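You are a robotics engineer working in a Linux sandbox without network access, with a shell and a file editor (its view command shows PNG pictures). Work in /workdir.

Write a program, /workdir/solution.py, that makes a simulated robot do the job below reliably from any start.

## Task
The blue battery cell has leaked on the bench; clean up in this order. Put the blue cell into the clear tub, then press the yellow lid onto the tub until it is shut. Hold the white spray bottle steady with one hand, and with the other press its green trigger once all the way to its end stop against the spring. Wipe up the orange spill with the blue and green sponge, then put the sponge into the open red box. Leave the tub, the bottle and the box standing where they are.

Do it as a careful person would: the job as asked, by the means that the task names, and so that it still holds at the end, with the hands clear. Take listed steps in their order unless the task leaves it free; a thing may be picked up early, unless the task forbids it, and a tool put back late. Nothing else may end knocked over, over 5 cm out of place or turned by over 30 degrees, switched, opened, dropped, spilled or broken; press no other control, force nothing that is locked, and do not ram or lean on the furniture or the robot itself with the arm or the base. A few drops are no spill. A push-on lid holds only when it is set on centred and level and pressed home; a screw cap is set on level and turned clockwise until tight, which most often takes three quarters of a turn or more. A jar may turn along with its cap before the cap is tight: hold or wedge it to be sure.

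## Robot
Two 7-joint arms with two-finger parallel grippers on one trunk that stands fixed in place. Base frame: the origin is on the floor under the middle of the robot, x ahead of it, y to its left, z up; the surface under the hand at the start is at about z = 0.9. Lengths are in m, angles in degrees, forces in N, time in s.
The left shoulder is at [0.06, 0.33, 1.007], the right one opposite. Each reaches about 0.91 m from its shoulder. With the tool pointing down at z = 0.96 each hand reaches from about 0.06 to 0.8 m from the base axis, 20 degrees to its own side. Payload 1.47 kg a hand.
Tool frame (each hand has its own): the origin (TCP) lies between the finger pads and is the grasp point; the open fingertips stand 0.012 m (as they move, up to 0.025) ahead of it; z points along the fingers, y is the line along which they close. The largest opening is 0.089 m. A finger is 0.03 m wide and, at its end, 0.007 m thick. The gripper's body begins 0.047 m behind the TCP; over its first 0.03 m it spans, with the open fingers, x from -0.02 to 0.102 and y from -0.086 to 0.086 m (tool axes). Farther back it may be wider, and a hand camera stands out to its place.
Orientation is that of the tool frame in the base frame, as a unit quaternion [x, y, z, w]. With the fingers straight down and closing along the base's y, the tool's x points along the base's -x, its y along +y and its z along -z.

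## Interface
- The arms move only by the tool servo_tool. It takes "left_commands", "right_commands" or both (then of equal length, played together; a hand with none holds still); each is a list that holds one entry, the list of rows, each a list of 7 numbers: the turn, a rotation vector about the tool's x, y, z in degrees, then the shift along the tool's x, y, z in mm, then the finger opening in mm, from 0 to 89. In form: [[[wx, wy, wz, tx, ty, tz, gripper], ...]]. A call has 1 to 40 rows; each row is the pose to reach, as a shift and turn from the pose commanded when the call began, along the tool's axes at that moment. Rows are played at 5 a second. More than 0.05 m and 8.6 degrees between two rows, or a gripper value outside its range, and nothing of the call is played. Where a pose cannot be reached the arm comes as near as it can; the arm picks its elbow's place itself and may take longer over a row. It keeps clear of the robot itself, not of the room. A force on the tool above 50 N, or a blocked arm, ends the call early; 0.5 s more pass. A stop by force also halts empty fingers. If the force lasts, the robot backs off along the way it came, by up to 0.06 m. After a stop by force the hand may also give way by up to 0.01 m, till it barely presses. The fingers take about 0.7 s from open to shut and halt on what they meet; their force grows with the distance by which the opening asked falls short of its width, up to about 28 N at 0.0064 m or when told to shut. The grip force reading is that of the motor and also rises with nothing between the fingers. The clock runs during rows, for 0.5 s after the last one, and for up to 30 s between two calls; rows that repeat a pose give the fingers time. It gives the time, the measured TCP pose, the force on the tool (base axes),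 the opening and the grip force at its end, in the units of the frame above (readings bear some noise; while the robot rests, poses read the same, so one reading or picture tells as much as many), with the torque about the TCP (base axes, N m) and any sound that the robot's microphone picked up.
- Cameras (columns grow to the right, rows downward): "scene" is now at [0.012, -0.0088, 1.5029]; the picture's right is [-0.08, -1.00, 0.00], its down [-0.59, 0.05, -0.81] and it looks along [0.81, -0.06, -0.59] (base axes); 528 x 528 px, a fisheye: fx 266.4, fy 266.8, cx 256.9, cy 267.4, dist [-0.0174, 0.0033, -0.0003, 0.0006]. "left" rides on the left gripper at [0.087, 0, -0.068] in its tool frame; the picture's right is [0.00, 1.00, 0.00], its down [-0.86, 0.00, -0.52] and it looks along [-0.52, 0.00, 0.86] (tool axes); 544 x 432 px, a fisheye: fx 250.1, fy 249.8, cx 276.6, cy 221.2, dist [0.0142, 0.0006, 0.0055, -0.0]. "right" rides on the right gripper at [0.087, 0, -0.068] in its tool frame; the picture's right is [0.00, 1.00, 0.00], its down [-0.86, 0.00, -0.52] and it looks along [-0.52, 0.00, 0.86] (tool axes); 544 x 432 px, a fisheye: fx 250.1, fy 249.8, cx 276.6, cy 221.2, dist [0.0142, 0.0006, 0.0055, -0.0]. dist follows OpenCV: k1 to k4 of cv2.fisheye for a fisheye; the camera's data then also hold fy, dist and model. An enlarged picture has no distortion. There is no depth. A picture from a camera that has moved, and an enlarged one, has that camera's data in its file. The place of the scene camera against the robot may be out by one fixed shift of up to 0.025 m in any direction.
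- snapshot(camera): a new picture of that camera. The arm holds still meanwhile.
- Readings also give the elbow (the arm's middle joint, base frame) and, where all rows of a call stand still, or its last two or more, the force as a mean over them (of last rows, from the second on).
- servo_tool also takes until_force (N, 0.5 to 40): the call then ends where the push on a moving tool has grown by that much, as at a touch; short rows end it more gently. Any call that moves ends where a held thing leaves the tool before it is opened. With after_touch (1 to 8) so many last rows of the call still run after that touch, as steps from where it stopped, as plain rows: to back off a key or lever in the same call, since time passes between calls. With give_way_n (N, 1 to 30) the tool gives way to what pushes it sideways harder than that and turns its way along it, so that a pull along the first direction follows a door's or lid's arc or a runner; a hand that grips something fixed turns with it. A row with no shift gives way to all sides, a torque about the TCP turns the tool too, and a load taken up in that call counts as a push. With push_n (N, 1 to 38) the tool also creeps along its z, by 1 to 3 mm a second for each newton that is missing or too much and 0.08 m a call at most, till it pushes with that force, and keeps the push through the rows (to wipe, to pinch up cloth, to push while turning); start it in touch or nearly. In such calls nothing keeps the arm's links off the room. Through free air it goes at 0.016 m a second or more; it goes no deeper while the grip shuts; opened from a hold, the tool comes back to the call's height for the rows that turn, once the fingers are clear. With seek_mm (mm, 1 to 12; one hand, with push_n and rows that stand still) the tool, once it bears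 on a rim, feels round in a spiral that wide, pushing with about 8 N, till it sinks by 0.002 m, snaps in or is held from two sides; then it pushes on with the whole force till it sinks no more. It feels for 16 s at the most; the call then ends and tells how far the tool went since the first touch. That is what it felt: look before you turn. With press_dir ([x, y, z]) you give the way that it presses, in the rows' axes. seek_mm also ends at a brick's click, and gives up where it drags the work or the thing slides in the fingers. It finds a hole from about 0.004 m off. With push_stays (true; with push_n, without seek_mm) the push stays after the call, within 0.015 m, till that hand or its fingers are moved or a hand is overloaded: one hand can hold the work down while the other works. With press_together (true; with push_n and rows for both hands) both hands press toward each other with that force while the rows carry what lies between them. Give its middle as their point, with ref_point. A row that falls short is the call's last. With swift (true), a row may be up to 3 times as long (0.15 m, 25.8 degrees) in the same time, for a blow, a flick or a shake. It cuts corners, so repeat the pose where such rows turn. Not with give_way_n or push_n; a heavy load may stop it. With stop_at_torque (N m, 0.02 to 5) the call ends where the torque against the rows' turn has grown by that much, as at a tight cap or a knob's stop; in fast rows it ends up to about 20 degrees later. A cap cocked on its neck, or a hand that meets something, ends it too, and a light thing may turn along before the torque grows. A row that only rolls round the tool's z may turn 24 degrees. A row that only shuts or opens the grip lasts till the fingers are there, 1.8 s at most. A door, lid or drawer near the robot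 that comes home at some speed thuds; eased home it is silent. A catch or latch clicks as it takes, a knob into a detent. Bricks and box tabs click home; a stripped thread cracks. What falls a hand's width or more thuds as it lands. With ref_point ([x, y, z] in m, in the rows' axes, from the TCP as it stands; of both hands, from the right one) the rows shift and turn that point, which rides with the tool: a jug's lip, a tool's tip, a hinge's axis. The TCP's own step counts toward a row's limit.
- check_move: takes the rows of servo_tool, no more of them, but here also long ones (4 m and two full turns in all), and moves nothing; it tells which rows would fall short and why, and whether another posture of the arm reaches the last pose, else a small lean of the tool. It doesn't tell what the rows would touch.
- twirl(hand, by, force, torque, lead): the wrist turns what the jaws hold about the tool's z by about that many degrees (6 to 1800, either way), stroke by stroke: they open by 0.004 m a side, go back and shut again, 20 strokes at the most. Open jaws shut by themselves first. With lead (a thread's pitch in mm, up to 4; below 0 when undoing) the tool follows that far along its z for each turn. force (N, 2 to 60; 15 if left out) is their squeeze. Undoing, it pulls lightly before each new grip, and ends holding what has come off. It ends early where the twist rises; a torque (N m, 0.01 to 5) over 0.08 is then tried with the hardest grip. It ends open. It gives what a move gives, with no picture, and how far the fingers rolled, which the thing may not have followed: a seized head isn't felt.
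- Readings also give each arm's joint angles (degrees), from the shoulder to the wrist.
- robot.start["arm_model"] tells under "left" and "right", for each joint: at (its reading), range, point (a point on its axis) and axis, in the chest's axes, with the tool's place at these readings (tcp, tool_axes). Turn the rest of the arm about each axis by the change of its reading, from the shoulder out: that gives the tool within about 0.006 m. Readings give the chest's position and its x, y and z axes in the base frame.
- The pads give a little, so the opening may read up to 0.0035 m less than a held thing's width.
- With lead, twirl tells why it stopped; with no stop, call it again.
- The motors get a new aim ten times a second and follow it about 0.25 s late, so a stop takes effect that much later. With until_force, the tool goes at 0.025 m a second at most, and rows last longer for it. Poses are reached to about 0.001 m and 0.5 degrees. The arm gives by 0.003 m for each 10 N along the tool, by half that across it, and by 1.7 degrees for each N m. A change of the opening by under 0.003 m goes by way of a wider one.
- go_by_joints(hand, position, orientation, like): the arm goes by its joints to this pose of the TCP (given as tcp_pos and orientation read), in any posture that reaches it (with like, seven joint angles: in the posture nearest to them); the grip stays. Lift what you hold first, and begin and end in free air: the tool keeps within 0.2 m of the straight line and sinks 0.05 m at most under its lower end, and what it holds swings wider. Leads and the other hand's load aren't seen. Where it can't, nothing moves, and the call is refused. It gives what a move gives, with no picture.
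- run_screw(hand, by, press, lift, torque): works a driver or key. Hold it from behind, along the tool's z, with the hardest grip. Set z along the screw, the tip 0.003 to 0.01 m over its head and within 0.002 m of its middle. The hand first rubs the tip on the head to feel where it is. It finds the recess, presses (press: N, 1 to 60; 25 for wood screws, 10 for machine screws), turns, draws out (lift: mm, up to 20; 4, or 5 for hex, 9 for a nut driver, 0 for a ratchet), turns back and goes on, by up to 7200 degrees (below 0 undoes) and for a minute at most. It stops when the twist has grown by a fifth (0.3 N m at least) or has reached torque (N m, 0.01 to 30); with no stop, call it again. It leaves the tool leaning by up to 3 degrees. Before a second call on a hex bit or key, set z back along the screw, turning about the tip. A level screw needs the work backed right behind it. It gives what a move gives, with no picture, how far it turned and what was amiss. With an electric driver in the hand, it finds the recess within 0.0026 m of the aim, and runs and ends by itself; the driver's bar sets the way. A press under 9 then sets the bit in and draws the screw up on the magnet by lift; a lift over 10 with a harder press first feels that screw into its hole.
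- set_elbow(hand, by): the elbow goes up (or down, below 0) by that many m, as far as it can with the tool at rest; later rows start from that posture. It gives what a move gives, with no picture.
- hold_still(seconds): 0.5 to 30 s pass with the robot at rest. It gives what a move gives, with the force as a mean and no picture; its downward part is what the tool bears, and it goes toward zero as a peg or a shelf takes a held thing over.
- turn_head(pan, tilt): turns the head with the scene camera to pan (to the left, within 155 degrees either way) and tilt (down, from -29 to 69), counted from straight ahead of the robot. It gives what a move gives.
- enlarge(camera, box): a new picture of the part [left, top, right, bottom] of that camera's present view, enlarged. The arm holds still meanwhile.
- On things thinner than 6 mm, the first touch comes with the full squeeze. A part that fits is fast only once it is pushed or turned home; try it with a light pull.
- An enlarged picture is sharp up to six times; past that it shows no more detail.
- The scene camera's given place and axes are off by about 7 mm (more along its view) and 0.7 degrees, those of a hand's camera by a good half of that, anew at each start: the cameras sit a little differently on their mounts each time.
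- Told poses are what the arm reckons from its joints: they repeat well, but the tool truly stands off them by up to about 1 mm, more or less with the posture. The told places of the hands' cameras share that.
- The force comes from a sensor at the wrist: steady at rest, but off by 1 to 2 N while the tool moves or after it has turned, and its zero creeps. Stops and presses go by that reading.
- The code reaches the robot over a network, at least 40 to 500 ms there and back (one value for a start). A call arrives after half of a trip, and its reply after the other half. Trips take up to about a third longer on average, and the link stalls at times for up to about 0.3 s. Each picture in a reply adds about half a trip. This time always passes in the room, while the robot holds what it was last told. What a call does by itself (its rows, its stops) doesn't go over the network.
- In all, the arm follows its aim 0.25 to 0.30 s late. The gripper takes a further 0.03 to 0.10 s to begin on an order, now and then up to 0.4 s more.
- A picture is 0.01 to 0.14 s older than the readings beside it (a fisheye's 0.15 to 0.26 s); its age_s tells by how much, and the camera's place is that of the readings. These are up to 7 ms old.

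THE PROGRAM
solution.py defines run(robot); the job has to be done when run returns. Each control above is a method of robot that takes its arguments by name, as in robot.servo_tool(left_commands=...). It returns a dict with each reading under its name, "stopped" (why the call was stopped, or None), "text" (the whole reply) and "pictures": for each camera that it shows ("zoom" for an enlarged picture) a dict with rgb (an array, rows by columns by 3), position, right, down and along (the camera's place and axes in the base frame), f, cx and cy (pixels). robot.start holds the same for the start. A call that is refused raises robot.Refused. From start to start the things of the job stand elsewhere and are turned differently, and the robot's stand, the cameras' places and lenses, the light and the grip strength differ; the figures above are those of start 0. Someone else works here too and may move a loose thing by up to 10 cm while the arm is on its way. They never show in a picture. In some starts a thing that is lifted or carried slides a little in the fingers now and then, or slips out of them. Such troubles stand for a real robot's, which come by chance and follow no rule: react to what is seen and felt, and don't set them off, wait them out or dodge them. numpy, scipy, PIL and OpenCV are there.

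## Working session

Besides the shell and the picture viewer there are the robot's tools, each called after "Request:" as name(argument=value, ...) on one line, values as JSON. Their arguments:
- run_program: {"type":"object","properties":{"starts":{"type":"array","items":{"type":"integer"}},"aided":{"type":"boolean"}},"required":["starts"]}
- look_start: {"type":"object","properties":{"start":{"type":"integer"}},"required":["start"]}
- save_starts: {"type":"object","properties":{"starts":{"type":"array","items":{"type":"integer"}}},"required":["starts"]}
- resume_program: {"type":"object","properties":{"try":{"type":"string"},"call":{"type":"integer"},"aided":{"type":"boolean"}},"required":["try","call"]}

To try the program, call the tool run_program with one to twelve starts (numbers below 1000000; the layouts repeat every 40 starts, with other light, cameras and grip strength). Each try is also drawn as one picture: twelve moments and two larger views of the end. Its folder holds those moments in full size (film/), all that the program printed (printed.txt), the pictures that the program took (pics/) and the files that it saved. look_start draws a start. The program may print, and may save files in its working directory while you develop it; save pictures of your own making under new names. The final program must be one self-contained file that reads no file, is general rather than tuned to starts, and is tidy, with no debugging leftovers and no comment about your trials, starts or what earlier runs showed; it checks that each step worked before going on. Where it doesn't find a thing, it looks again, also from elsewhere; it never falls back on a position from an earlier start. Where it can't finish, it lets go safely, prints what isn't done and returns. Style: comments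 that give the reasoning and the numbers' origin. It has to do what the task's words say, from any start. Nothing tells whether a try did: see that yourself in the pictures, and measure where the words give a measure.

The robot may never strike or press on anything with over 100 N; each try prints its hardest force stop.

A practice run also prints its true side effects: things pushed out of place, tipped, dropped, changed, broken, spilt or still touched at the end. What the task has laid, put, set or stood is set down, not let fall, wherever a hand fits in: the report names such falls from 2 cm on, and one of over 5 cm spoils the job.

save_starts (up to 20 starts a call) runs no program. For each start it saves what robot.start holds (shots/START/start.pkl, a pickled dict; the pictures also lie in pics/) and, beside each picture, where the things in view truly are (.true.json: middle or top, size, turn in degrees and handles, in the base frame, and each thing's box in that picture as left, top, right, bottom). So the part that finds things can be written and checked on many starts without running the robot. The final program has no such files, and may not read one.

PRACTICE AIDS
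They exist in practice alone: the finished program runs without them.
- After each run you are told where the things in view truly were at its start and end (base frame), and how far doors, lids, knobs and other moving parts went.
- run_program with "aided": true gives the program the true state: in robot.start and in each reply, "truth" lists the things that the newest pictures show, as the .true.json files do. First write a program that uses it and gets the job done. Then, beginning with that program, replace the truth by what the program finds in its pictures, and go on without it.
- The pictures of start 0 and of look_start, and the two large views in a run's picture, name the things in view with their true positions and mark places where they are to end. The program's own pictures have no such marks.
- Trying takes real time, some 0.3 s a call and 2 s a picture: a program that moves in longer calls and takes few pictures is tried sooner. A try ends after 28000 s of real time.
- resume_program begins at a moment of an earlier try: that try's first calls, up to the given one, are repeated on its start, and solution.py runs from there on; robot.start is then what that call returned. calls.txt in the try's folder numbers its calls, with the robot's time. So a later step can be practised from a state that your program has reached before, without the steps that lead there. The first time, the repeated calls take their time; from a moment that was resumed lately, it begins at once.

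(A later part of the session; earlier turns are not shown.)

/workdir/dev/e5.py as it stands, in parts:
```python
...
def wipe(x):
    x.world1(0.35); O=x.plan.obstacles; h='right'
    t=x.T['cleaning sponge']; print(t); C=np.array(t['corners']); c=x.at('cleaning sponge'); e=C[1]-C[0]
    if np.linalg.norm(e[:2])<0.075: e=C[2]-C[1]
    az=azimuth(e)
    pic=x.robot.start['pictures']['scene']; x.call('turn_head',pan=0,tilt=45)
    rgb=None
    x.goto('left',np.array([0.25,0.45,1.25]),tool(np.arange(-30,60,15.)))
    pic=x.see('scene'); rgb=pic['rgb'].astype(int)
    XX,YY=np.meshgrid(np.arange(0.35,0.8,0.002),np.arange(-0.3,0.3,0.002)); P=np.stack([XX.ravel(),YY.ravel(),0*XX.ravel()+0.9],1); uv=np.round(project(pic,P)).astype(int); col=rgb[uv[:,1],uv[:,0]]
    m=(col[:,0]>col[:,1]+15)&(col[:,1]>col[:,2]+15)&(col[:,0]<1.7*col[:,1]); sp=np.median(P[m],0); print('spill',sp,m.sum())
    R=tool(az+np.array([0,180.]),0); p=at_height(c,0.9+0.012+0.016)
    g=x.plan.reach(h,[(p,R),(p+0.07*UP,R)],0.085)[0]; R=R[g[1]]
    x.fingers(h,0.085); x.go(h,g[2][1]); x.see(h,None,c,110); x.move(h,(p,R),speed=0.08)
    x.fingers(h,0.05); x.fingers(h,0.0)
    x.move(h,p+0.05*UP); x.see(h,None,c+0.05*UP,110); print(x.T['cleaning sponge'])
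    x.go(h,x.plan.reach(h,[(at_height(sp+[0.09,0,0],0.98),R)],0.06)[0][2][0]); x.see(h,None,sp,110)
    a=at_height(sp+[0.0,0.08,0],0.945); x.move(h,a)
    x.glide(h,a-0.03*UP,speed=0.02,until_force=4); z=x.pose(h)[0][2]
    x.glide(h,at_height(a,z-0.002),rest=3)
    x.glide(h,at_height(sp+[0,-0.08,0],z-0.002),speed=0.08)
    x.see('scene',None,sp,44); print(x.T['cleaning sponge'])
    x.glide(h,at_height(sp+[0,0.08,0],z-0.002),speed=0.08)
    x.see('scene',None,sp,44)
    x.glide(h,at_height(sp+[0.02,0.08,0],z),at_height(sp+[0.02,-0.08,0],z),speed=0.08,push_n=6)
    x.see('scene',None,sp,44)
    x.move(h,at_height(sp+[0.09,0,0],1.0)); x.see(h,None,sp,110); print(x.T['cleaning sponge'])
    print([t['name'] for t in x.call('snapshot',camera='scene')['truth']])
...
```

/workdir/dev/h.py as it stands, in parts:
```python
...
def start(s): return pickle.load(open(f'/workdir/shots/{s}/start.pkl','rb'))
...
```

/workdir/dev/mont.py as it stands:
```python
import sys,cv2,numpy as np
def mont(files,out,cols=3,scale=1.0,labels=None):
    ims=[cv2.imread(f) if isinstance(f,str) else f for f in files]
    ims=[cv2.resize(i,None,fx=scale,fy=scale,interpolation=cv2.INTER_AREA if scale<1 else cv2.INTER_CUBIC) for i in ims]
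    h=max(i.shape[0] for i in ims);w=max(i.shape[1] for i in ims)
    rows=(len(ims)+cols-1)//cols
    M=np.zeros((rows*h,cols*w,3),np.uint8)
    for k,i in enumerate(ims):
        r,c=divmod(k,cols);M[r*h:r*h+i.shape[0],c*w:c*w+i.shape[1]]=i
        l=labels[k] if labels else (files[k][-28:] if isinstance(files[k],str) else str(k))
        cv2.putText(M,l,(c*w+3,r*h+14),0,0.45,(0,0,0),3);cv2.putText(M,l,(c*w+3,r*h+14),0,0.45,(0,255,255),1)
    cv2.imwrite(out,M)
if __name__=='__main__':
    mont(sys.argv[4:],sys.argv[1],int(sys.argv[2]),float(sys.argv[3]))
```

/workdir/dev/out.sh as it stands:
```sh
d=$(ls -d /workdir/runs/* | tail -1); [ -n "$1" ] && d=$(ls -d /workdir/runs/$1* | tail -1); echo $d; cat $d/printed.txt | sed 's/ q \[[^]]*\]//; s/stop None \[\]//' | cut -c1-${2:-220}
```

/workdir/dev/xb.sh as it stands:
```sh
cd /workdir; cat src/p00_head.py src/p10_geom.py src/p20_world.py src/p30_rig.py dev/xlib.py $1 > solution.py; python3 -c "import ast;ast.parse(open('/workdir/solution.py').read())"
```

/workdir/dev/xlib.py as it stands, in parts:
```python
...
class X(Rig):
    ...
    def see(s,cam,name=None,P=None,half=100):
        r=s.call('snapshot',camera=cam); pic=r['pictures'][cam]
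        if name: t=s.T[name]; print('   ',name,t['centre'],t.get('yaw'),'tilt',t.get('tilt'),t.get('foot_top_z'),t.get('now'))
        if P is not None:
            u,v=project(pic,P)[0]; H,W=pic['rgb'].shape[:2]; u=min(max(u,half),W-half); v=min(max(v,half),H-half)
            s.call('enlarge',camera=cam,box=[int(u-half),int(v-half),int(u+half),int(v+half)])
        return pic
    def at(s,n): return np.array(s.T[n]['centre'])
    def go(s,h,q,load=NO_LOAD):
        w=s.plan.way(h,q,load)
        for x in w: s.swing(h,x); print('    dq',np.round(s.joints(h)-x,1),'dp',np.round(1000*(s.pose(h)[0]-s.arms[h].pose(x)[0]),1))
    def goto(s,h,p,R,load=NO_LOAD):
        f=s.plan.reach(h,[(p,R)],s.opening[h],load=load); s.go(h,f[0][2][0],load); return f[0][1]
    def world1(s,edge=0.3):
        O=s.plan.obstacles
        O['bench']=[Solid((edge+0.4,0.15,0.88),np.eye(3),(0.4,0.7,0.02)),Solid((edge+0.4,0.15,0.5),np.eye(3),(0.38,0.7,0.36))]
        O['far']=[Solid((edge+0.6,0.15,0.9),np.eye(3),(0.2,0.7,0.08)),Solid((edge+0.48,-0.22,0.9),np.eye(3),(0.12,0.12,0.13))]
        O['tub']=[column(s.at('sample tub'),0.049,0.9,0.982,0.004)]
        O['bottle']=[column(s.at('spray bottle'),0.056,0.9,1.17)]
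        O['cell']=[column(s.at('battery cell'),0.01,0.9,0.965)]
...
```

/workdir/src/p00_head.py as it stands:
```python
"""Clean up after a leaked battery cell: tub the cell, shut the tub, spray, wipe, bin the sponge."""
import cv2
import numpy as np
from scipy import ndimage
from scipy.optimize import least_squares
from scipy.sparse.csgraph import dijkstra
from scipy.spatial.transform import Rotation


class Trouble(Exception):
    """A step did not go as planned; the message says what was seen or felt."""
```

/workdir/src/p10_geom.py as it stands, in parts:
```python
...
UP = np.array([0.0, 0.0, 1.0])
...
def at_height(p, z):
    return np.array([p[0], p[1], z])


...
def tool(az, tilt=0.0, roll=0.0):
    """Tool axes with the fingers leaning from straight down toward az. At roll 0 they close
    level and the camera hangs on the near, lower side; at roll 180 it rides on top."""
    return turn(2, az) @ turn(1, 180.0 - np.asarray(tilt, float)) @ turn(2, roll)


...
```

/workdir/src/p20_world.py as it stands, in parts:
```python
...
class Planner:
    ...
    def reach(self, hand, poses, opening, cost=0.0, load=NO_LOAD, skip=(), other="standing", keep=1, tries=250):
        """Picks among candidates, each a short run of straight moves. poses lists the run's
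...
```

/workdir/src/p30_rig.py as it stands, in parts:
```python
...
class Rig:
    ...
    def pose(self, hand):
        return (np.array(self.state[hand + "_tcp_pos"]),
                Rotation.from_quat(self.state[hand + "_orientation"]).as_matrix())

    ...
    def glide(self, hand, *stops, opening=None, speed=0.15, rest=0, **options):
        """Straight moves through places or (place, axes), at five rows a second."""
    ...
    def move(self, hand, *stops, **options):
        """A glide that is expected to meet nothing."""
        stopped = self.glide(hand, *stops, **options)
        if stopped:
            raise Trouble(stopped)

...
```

View /workdir/dev/m.png

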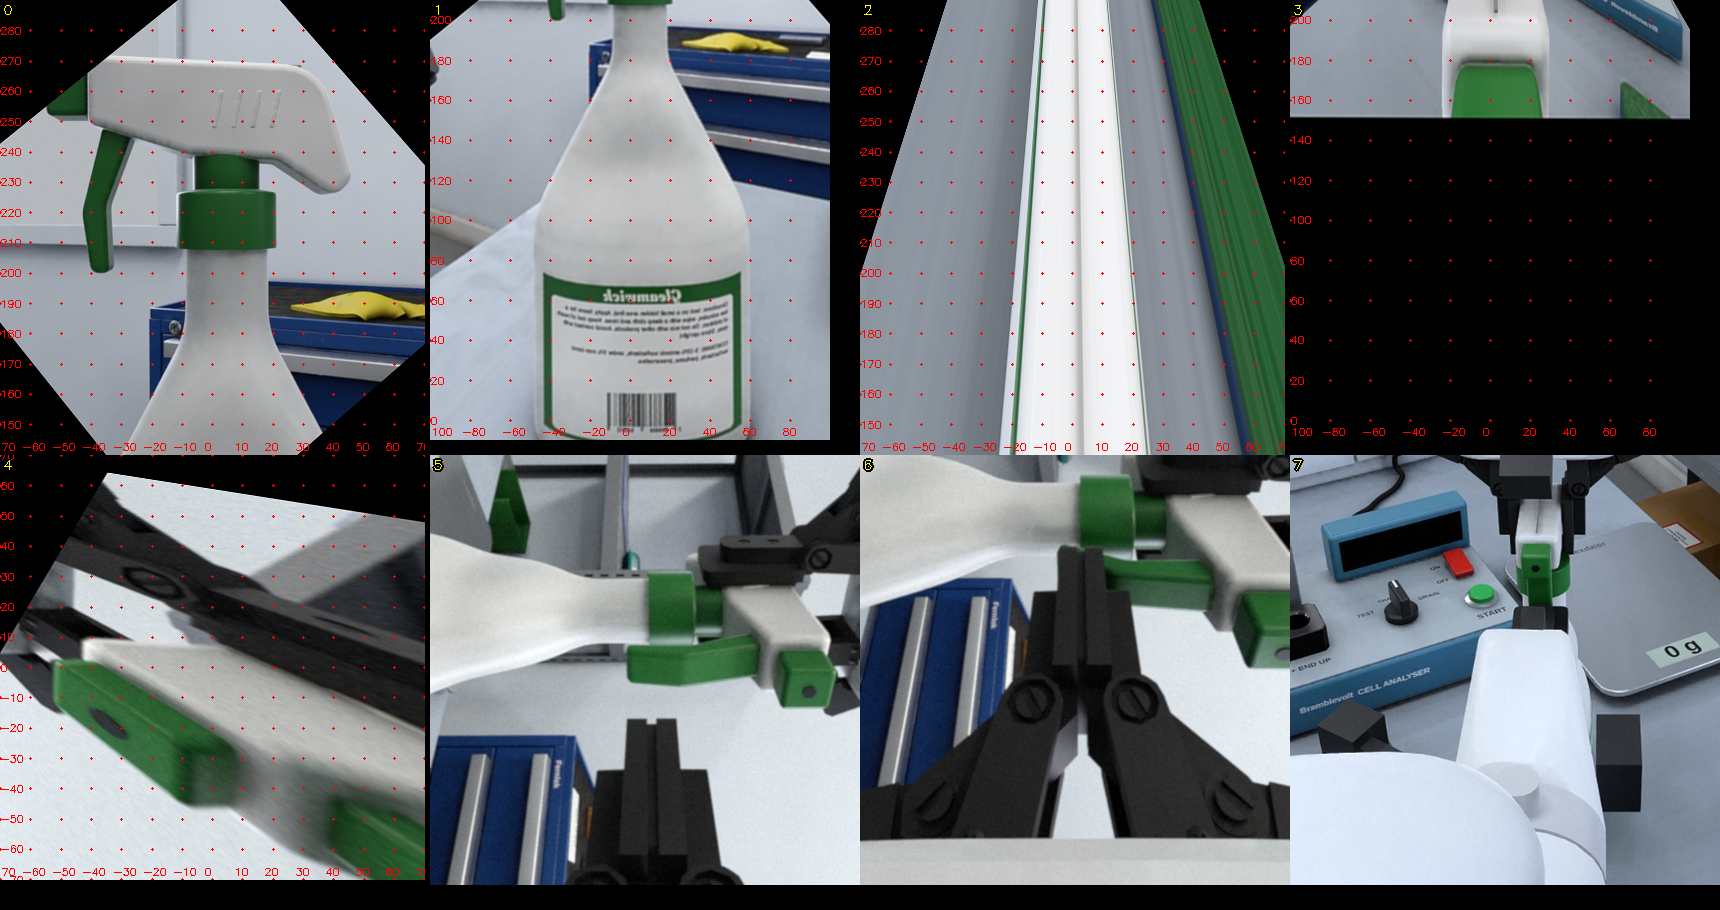

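```bash
cd /workdir
python3 - <<'E'
s=open('/workdir/dev/e5.py').read()
s=s.replace("x.world1(0.35); O=x.plan.obstacles; h='right'","x.world1(x.at('tub lid')[0]-0.12); O=x.plan.obstacles; h='right'; del O['far']; Fw=4 if x.at('tub lid')[0]>0.4 else 1.5")
s=s.replace("x.glide(h,a-0.03*UP,speed=0.02,until_force=4); z=x.pose(h)[0][2]","x.glide(h,a-0.03*UP,speed=0.02,until_force=Fw); z=x.pose(h)[0][2]-Fw/2000")
s=s.replace("    pic=x.robot.start['pictures']['scene']; x.call","    x.goto('right',np.array([0.25,-0.45,1.25]),tool(np.arange(-60,30,15.))); x.call")
s=s.replace("x.go(h,x.plan.reach(h,[(at_height(sp+[0.09,0,0],0.98),R)],0.06)[0][2][0]); x.see(h,None,sp,110)","x.move(h,at_height(sp+[0.0,0.0,0],0.98)); x.see(h,None,sp,110)")
s=s.replace("np.arange(0.35,0.8,0.002)","np.arange(0.3,0.8,0.002)")
s=s.replace("x.move(h,at_height(sp+[0.09,0,0],1.0))","x.move(h,at_height(sp+[0.0,0,0],1.02))")
open('/workdir/dev/e5.py','w').write(s)
E
dev/xb.sh dev/e5.py
```

```text
(no output)
```

Request:
run_program(starts=[9,34], aided=true)

```text
start 9: the program ran to its end; ended at 33 s after 33 calls; force stops 0; side effects: reject box lid was changed; pad is still touched; picture: runs/009_start9/film.png
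truly, at the start (base frame, m): battery cell middle [0.548, 0.186, 0.932], turned -174.0 degrees; sample tub middle [0.665, 0.376, 0.941], turned 125.0 degrees; spray bottle middle [0.521, -0.428, 1.035], turned -14.0 degrees; spray bottle trigger middle [0.486, -0.419, 1.125], turned to -0.0 degrees (shut 0.0, open 20.0); cleaning sponge middle [0.468, -0.184, 0.916]; reject box middle [0.693, 0.072, 0.93], turned -170.0 degrees; tub lid middle [0.47, 0.25, 0.905], turned -90.0 degrees
truly, at the end (base frame, m): battery cell middle [0.548, 0.186, 0.932], turned -174.0 degrees; sample tub middle [0.665, 0.376, 0.941], turned 125.0 degrees; spray bottle middle [0.521, -0.428, 1.035], turned -14.0 degrees; cleaning sponge middle [0.583, -0.035, 0.995]; reject box middle [0.72, 0.07, 0.93], turned -168.0 degrees; reject box lid middle [0.719, 0.073, 0.965], turned to -0.0 degrees (shut 0.0, open 105.0); mode dial middle [0.76, -0.285, 0.962], turned to -0.0 degrees (shut -55.0, open 55.0); cell analyser middle [0.785, -0.27, 0.961], turned -90.0 degrees; tub lid middle [0.47, 0.25, 0.905], turned -90.0 degrees; start button middle [0.75, -0.353, 0.955], slid to -0.0 (shut 0.0, open 0.004); analyser power switch middle [0.802, -0.353, 0.956], turned to 9.0 degrees (shut 9.0, open -9.0); battery cell middle [0.921, 0.233, 0.94], turned 123.0 degrees
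truly, parts that move: spray bottle trigger turns from 0 (shut) to 20 (open) degrees: -0 at the start, -0 to -0 on the way, -0 at the end; reject box lid turns from 0 (shut) to 105 (open) degrees: 105 at the start, -0 to 105 on the way, -0 at the end; mode dial turns from -55 (shut) to 55 (open) degrees: -0 at the start, -0 to -0 on the way, -0 at the end; start button slides from 0 (shut) to 4 (open) mm: -0 at the start, -0 to -0 on the way, -0 at the end; contact arm turns from 0 (shut) to 108 (open) degrees: 108 at the start, 108 to 108 on the way, 108 at the end; analyser power switch turns from 9 (shut) to -9 (open) degrees: 9 at the start, 9 to 9 on the way, 9 at the end
3, -45.3, 128.6, -5.2, 55.6, -150.8] 
10 servo r 12.0 [0.4692, -0.1836, 0.9299] F [-0.5, -0.3, 2.8] T [0.02, 0.01, 0.01] w 0.0516 6.0 q [65.9, -6.5, -45.2, 128.5, -5.4, 55.6, -150.7] 
11 servo r 13.2 [0.4693, -0.1833, 0.9316] F [-0.2, -0.2, 5.7] T [0.04, 0.05, 0.02] w 0.0319 15.1 q [65.8, -6.6, -45.1, 128.3, -5.3, 55.8, -150.7] 
12 servo r 14.2 [0.4682, -0.184, 0.9774] F [0.0, 0.1, 0.2] T [-0.01, 0.0, 0.01] w 0.0275 15.9 q [65.0, -10.3, -42.9, 123.3, -7.5, 64.1, -148.7] 
{'name': 'cleaning sponge', 'centre': [0.468, -0.183, 0.958], 'corners': [[0.51, -0.155, 0.947], [0.432, -0.148, 0.947], [0.426, -0.211, 0.947], [0.504, -0.219, 0.947]], 'top_z': 0.976}
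15 servo r 16.6 [0.583, -0.0338, 0.9816] F [0.0, -0.1, 0.3] T [0.01, -0.02, 0.02] w 0.0275 16.1 q [58.0, 30.3, -39.1, 80.4, 19.3, 75.6, -156.3] 
18 servo r 18.1 [0.5833, 0.0472, 0.9509] F [-2.0, -0.3, 1.7] T [-0.04, -0.05, -0.01] w 0.0273 16.4 q [57.9, 41.0, -35.9, 68.3, 23.7, 77.0, -150.7] 
19 servo r 19.7 [0.5829, 0.0466, 0.9372] F [-1.0, 0.0, 2.0] T [-0.07, 0.04, 0.0] w 0.0275 16.2 q [58.1, 41.2, -35.4, 70.1, 23.4, 75.2, -150.7] stopped in row 5 (right hand): the force on the tool changed by as much as was asked; the commanded pose now l
20 servo r 21.1 [0.5828, 0.0457, 0.9351] F [-1.1, -0.2, 3.4] T [0.02, -0.03, 0.0] w 0.0275 17.1 q [58.2, 41.0, -35.3, 70.8, 23.4, 74.7, -150.8] 
21 servo r 24.1 [0.5824, -0.1133, 0.9347] F [-0.3, 1.6, 3.0] T [0.01, -0.11, 0.0] w 0.0275 16.5 q [56.5, 24.3, -40.6, 97.0, 17.7, 64.6, -163.7] 
{'name': 'cleaning sponge', 'centre': [0.582, -0.112, 0.917], 'corners': [[0.625, -0.085, 0.906], [0.546, -0.077, 0.906], [0.539, -0.139, 0.904], [0.619, -0.147, 0.905]], 'top_z': 0.934}
24 servo r 27.2 [0.583, 0.0434, 0.9342] F [-1.0, -2.2, 2.9] T [-0.1, -0.02, -0.03] w 0.0275 16.7 q [58.3, 41.0, -35.6, 70.9, 23.2, 74.8, -150.7] 
27 servo r 30.7 [0.6027, -0.1117, 0.9314] F [-0.4, 3.1, 5.7] T [0.07, -0.1, 0.0] w 0.0281 17.1 q [51.2, 27.5, -36.6, 92.0, 18.2, 65.7, -164.3] 
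30 servo r 32.4 [0.5834, -0.0367, 1.0154] F [0.0, 0.0, -0.4] T [0.0, -0.01, 0.0] w 0.0275 16.0 q [53.3, 28.5, -33.8, 75.4, 15.7, 80.3, -154.2] 
{'name': 'cleaning sponge', 'centre': [0.583, -0.035, 0.995], 'corners': [[0.625, -0.007, 0.985], [0.547, 0.0, 0.985], [0.541, -0.063, 0.984], [0.619, -0.071, 0.985]], 'top_z': 1.014}
['battery cell', 'sample tub', 'spray bottle', 'cleaning sponge', 'reject box', 'reject box lid', 'mode dial', 'cell analyser', 'tub lid', 'start button', 'analyser power switch', 'battery cell']

start 34: the program ran to its end; ended at 37 s after 34 calls; force stops 0; side effects: pad is still touched; picture: runs/009_start34/film.png
truly, at the start (base frame, m): battery cell middle [0.515, -0.324, 0.932], turned -68.0 degrees; sample tub middle [0.41, 0.184, 0.941], turned -46.0 degrees; spray bottle middle [0.368, -0.422, 1.035], turned 91.0 degrees; spray bottle trigger middle [0.369, -0.458, 1.125], turned to -0.0 degrees (shut 0.0, open 20.0); cleaning sponge middle [0.444, -0.179, 0.916]; reject box middle [0.844, -0.227, 0.93], turned 130.0 degrees; tub lid middle [0.32, 0.0, 0.905], turned -90.0 degrees; contact arm middle [0.676, -0.45, 1.075], turned to 108.0 degrees (shut 0.0, open 108.0)
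truly, at the end (base frame, m): battery cell middle [0.515, -0.324, 0.932], turned -68.0 degrees; sample tub middle [0.41, 0.184, 0.941], turned -46.0 degrees; spray bottle middle [0.367, -0.429, 1.035], turned 90.0 degrees; spray bottle trigger middle [0.367, -0.465, 1.125], turned to -0.0 degrees (shut 0.0, open 20.0); cleaning sponge middle [0.426, -0.28, 0.996]; reject box middle [0.844, -0.227, 0.93], turned 130.0 degrees; contact arm middle [0.676, -0.45, 1.075], turned to 108.0 degrees (shut 0.0, open 108.0); mode dial middle [0.61, -0.535, 0.962], turned to -0.0 degrees (shut -55.0, open 55.0); tub lid middle [0.32, 0.0, 0.905], turned -90.0 degrees; cell analyser middle [0.635, -0.52, 0.961], turned -90.0 degrees; reject box lid middle [0.79, -0.272, 1.015], turned to 105.0 degrees (shut 0.0, open 105.0); start button middle [0.6, -0.603, 0.955], slid to -0.0 (shut 0.0, open 0.004); analyser power switch middle [0.651, -0.603, 0.956], turned to 9.0 degrees (shut 9.0, open -9.0); battery cell middle [0.771, -0.017, 0.94], turned 123.0 degrees
truly, parts that move: spray bottle trigger turns from 0 (shut) to 20 (open) degrees: -0 at the start, -0 to -0 on the way, -0 at the end; contact arm turns from 0 (shut) to 108 (open) degrees: 108 at the start, 108 to 108 on the way, 108 at the end; reject box lid turns from 0 (shut) to 105 (open) degrees: 105 at the start, 105 to 105 on the way, 105 at the end; mode dial turns from -55 (shut) to 55 (open) degrees: -0 at the start, -0 to -0 on the way, -0 at the end; start button slides from 0 (shut) to 4 (open) mm: -0 at the start, -0 to -0 on the way, -0 at the end; analyser power switch turns from 9 (shut) to -9 (open) degrees: 9 at the start, 9 to 9 on the way, 9 at the end; bench scale tare button slides from 0 (shut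) to 2 (open) mm: -0 at the start, -0 to -0 on the way, -0 at the end
q [44.0, -8.8, -21.9, 132.3, -4.0, 55.9, -89.9] 
12 servo r 15.5 [0.4448, -0.1784, 0.9318] F [-0.1, -0.2, 7.7] T [-0.05, 0.04, 0.01] w 0.024 24.4 q [44.0, -9.2, -21.7, 132.4, -4.2, 55.8, -89.9] 
13 servo r 16.6 [0.4439, -0.179, 0.9782] F [0.2, -0.3, 0.0] T [0.02, 0.0, 0.0] w 0.0228 24.2 q [43.6, -12.3, -20.7, 127.4, -4.8, 63.9, -89.3] 
{'name': 'cleaning sponge', 'centre': [0.445, -0.179, 0.957], 'corners': [[0.487, -0.207, 0.952], [0.458, -0.131, 0.948], [0.402, -0.15, 0.951], [0.438, -0.229, 0.952]], 'top_z': 0.977}
16 servo r 18.8 [0.4263, -0.2804, 0.98] F [0.2, -0.3, 0.3] T [0.01, 0.01, 0.0] w 0.0224 23.8 q [36.9, -22.2, -25.9, 134.4, -10.5, 66.1, -97.8] 
19 servo r 20.8 [0.4265, -0.1998, 0.9451] F [0.2, 0.0, 0.1] T [-0.04, 0.0, 0.01] w 0.0224 23.5 q [41.3, -14.9, -20.5, 135.2, -6.2, 59.0, -90.1] 
20 servo r 22.1 [0.4264, -0.1998, 0.9403] F [0.1, -0.3, 0.6] T [0.05, 0.01, 0.0] w 0.0224 24.1 q [41.3, -14.5, -20.5, 135.8, -6.1, 58.1, -90.2] stopped in row 3 (right hand): the force on the tool changed by as much as was asked; the commanded pose now l
21 servo r 23.6 [0.4262, -0.1998, 0.9386] F [0.3, -0.3, 1.7] T [0.04, 0.01, 0.0] w 0.0224 24.5 q [41.3, -14.5, -20.5, 136.0, -6.1, 57.8, -90.1] 
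22 servo r 26.6 [0.4257, -0.3593, 0.9374] F [0.7, 3.3, 2.5] T [-0.03, 0.07, -0.1] w 0.0224 23.5 q [30.3, -21.4, -32.6, 139.9, -13.3, 58.9, -108.1]  the right forearm leant on something, up to 13 N
{'name': 'cleaning sponge', 'centre': [0.426, -0.359, 0.918], 'corners': [[0.468, -0.387, 0.913], [0.432, -0.309, 0.914], [0.384, -0.331, 0.912], [0.419, -0.41, 0.912]], 'top_z': 0.936}
25 servo r 30.1 [0.426, -0.1993, 0.9383] F [-0.3, -1.2, 1.4] T [0.03, -0.02, 0.0] w 0.0224 24.8 q [39.6, -14.4, -18.9, 136.1, -5.6, 57.6, -90.6] 
28 servo r 34.1 [0.4464, -0.3593, 0.933] F [0.3, 2.7, 5.6] T [0.11, 0.0, 0.0] w 0.0228 24.7 q [29.0, -16.0, -31.8, 137.0, -9.7, 56.9, -111.3]  the right forearm leant on something, up to 9 N
31 servo r 36.3 [0.4252, -0.2801, 1.0169] F [0.1, -0.5, -0.3] T [0.09, 0.01, -0.01] w 0.0224 24.0 q [32.3, -22.9, -21.0, 129.6, -8.4, 72.0, -99.3] 
{'name': 'cleaning sponge', 'centre': [0.426, -0.28, 0.996], 'corners': [[0.468, -0.309, 0.991], [0.439, -0.233, 0.986], [0.384, -0.252, 0.99], [0.418, -0.33, 0.991]], 'top_z': 1.015}
['battery cell', 'sample tub', 'spray bottle', 'spray bottle trigger', 'cleaning sponge', 'reject box', 'contact arm', 'mode dial', 'tub lid', 'cell analyser', 'reject box lid', 'start button', 'analyser power switch', 'battery cell']
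```

```bash
cd /workdir; python3 dev/mont.py dev/m.png 7 0.45 runs/009_start9/pics/*zoom.png runs/009_start34/pics/*zoom.png; dev/out.sh 009_start9 | grep -v dq | sed -n 2,12p
```

```text
{'name': 'cleaning sponge', 'centre': [0.468, -0.184, 0.916], 'corners': [[0.515, -0.159, 0.903], [0.426, -0.15, 0.903], [0.42, -0.21, 0.903], [0.509, -0.218, 0.917]], 'top_z': 0.932}
1 go_by r 2.3 [0.2505, -0.4491, 1.2496] F [0.0, -0.2, -0.2] T [0.01, -0.01, 0.01] w 0.0887 0.1 
3 go_by l 4.8 [0.2496, 0.4518, 1.2504] F [0.0, 0.1, -0.2] T [-0.01, 0.0, 0.01] w 0.0887 0.0 
spill [ 0.583 -0.034  0.9  ] 910
5 servo r 6.9 [0.2505, -0.4502, 1.2498] F [0.1, 0.1, 0.2] T [-0.02, 0.03, 0.01] w 0.0847 0.1 
6 go_by r 8.8 [0.4677, -0.184, 0.9977] F [-0.1, 0.2, 0.4] T [-0.03, -0.02, 0.0] w 0.0847 0.0 
9 servo r 10.6 [0.4683, -0.1837, 0.9283] F [0.1, 0.1, -0.1] T [-0.01, 0.02, 0.01] w 0.0847 0.0 
10 servo r 12.0 [0.4692, -0.1836, 0.9299] F [-0.5, -0.3, 2.8] T [0.02, 0.01, 0.01] w 0.0516 6.0 
11 servo r 13.2 [0.4693, -0.1833, 0.9316] F [-0.2, -0.2, 5.7] T [0.04, 0.05, 0.02] w 0.0319 15.1 
12 servo r 14.2 [0.4682, -0.184, 0.9774] F [0.0, 0.1, 0.2] T [-0.01, 0.0, 0.01] w 0.0275 15.9 
{'name': 'cleaning sponge', 'centre': [0.468, -0.183, 0.958], 'corners': [[0.51, -0.155, 0.947], [0.432, -0.148, 0.947], [0.426, -0.211, 0.947], [0.504, -0.219, 0.947]], 'top_z': 0.976}
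```

View /workdir/dev/m.png

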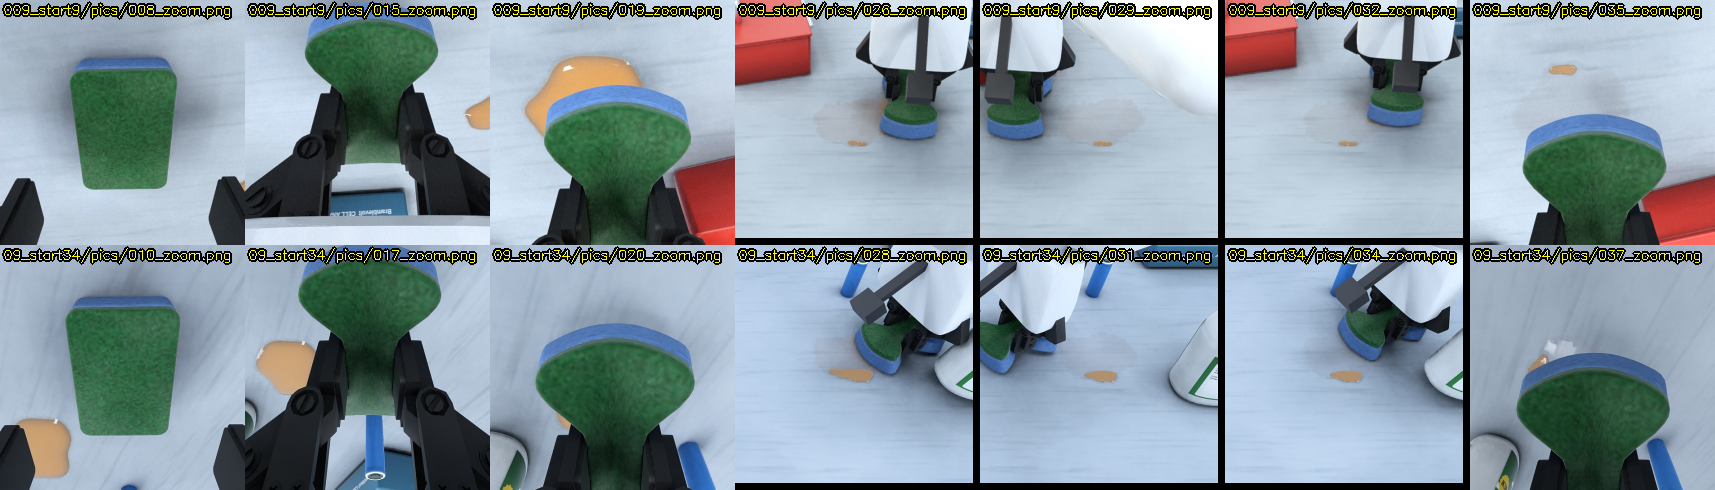

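```bash
cd /workdir && ls && wc -l src/* dev/*.py
```

```text
dev
pics
runs
shots
solution.py
src
start0
   13 src/p00_head.py
  139 src/p10_geom.py
  227 src/p20_world.py
   85 src/p30_rig.py
   25 dev/e1.py
   18 dev/e2.py
   47 dev/e3.py
   22 dev/e4.py
   61 dev/e5.py
   14 dev/h.py
   11 dev/k0.py
   19 dev/k1.py
   54 dev/lib0.py
   14 dev/mont.py
   14 dev/o1.py
   19 dev/o2.py
    8 dev/t3.py
    8 dev/t5.py
   15 dev/tab.py
   45 dev/xlib.py
  858 total
```

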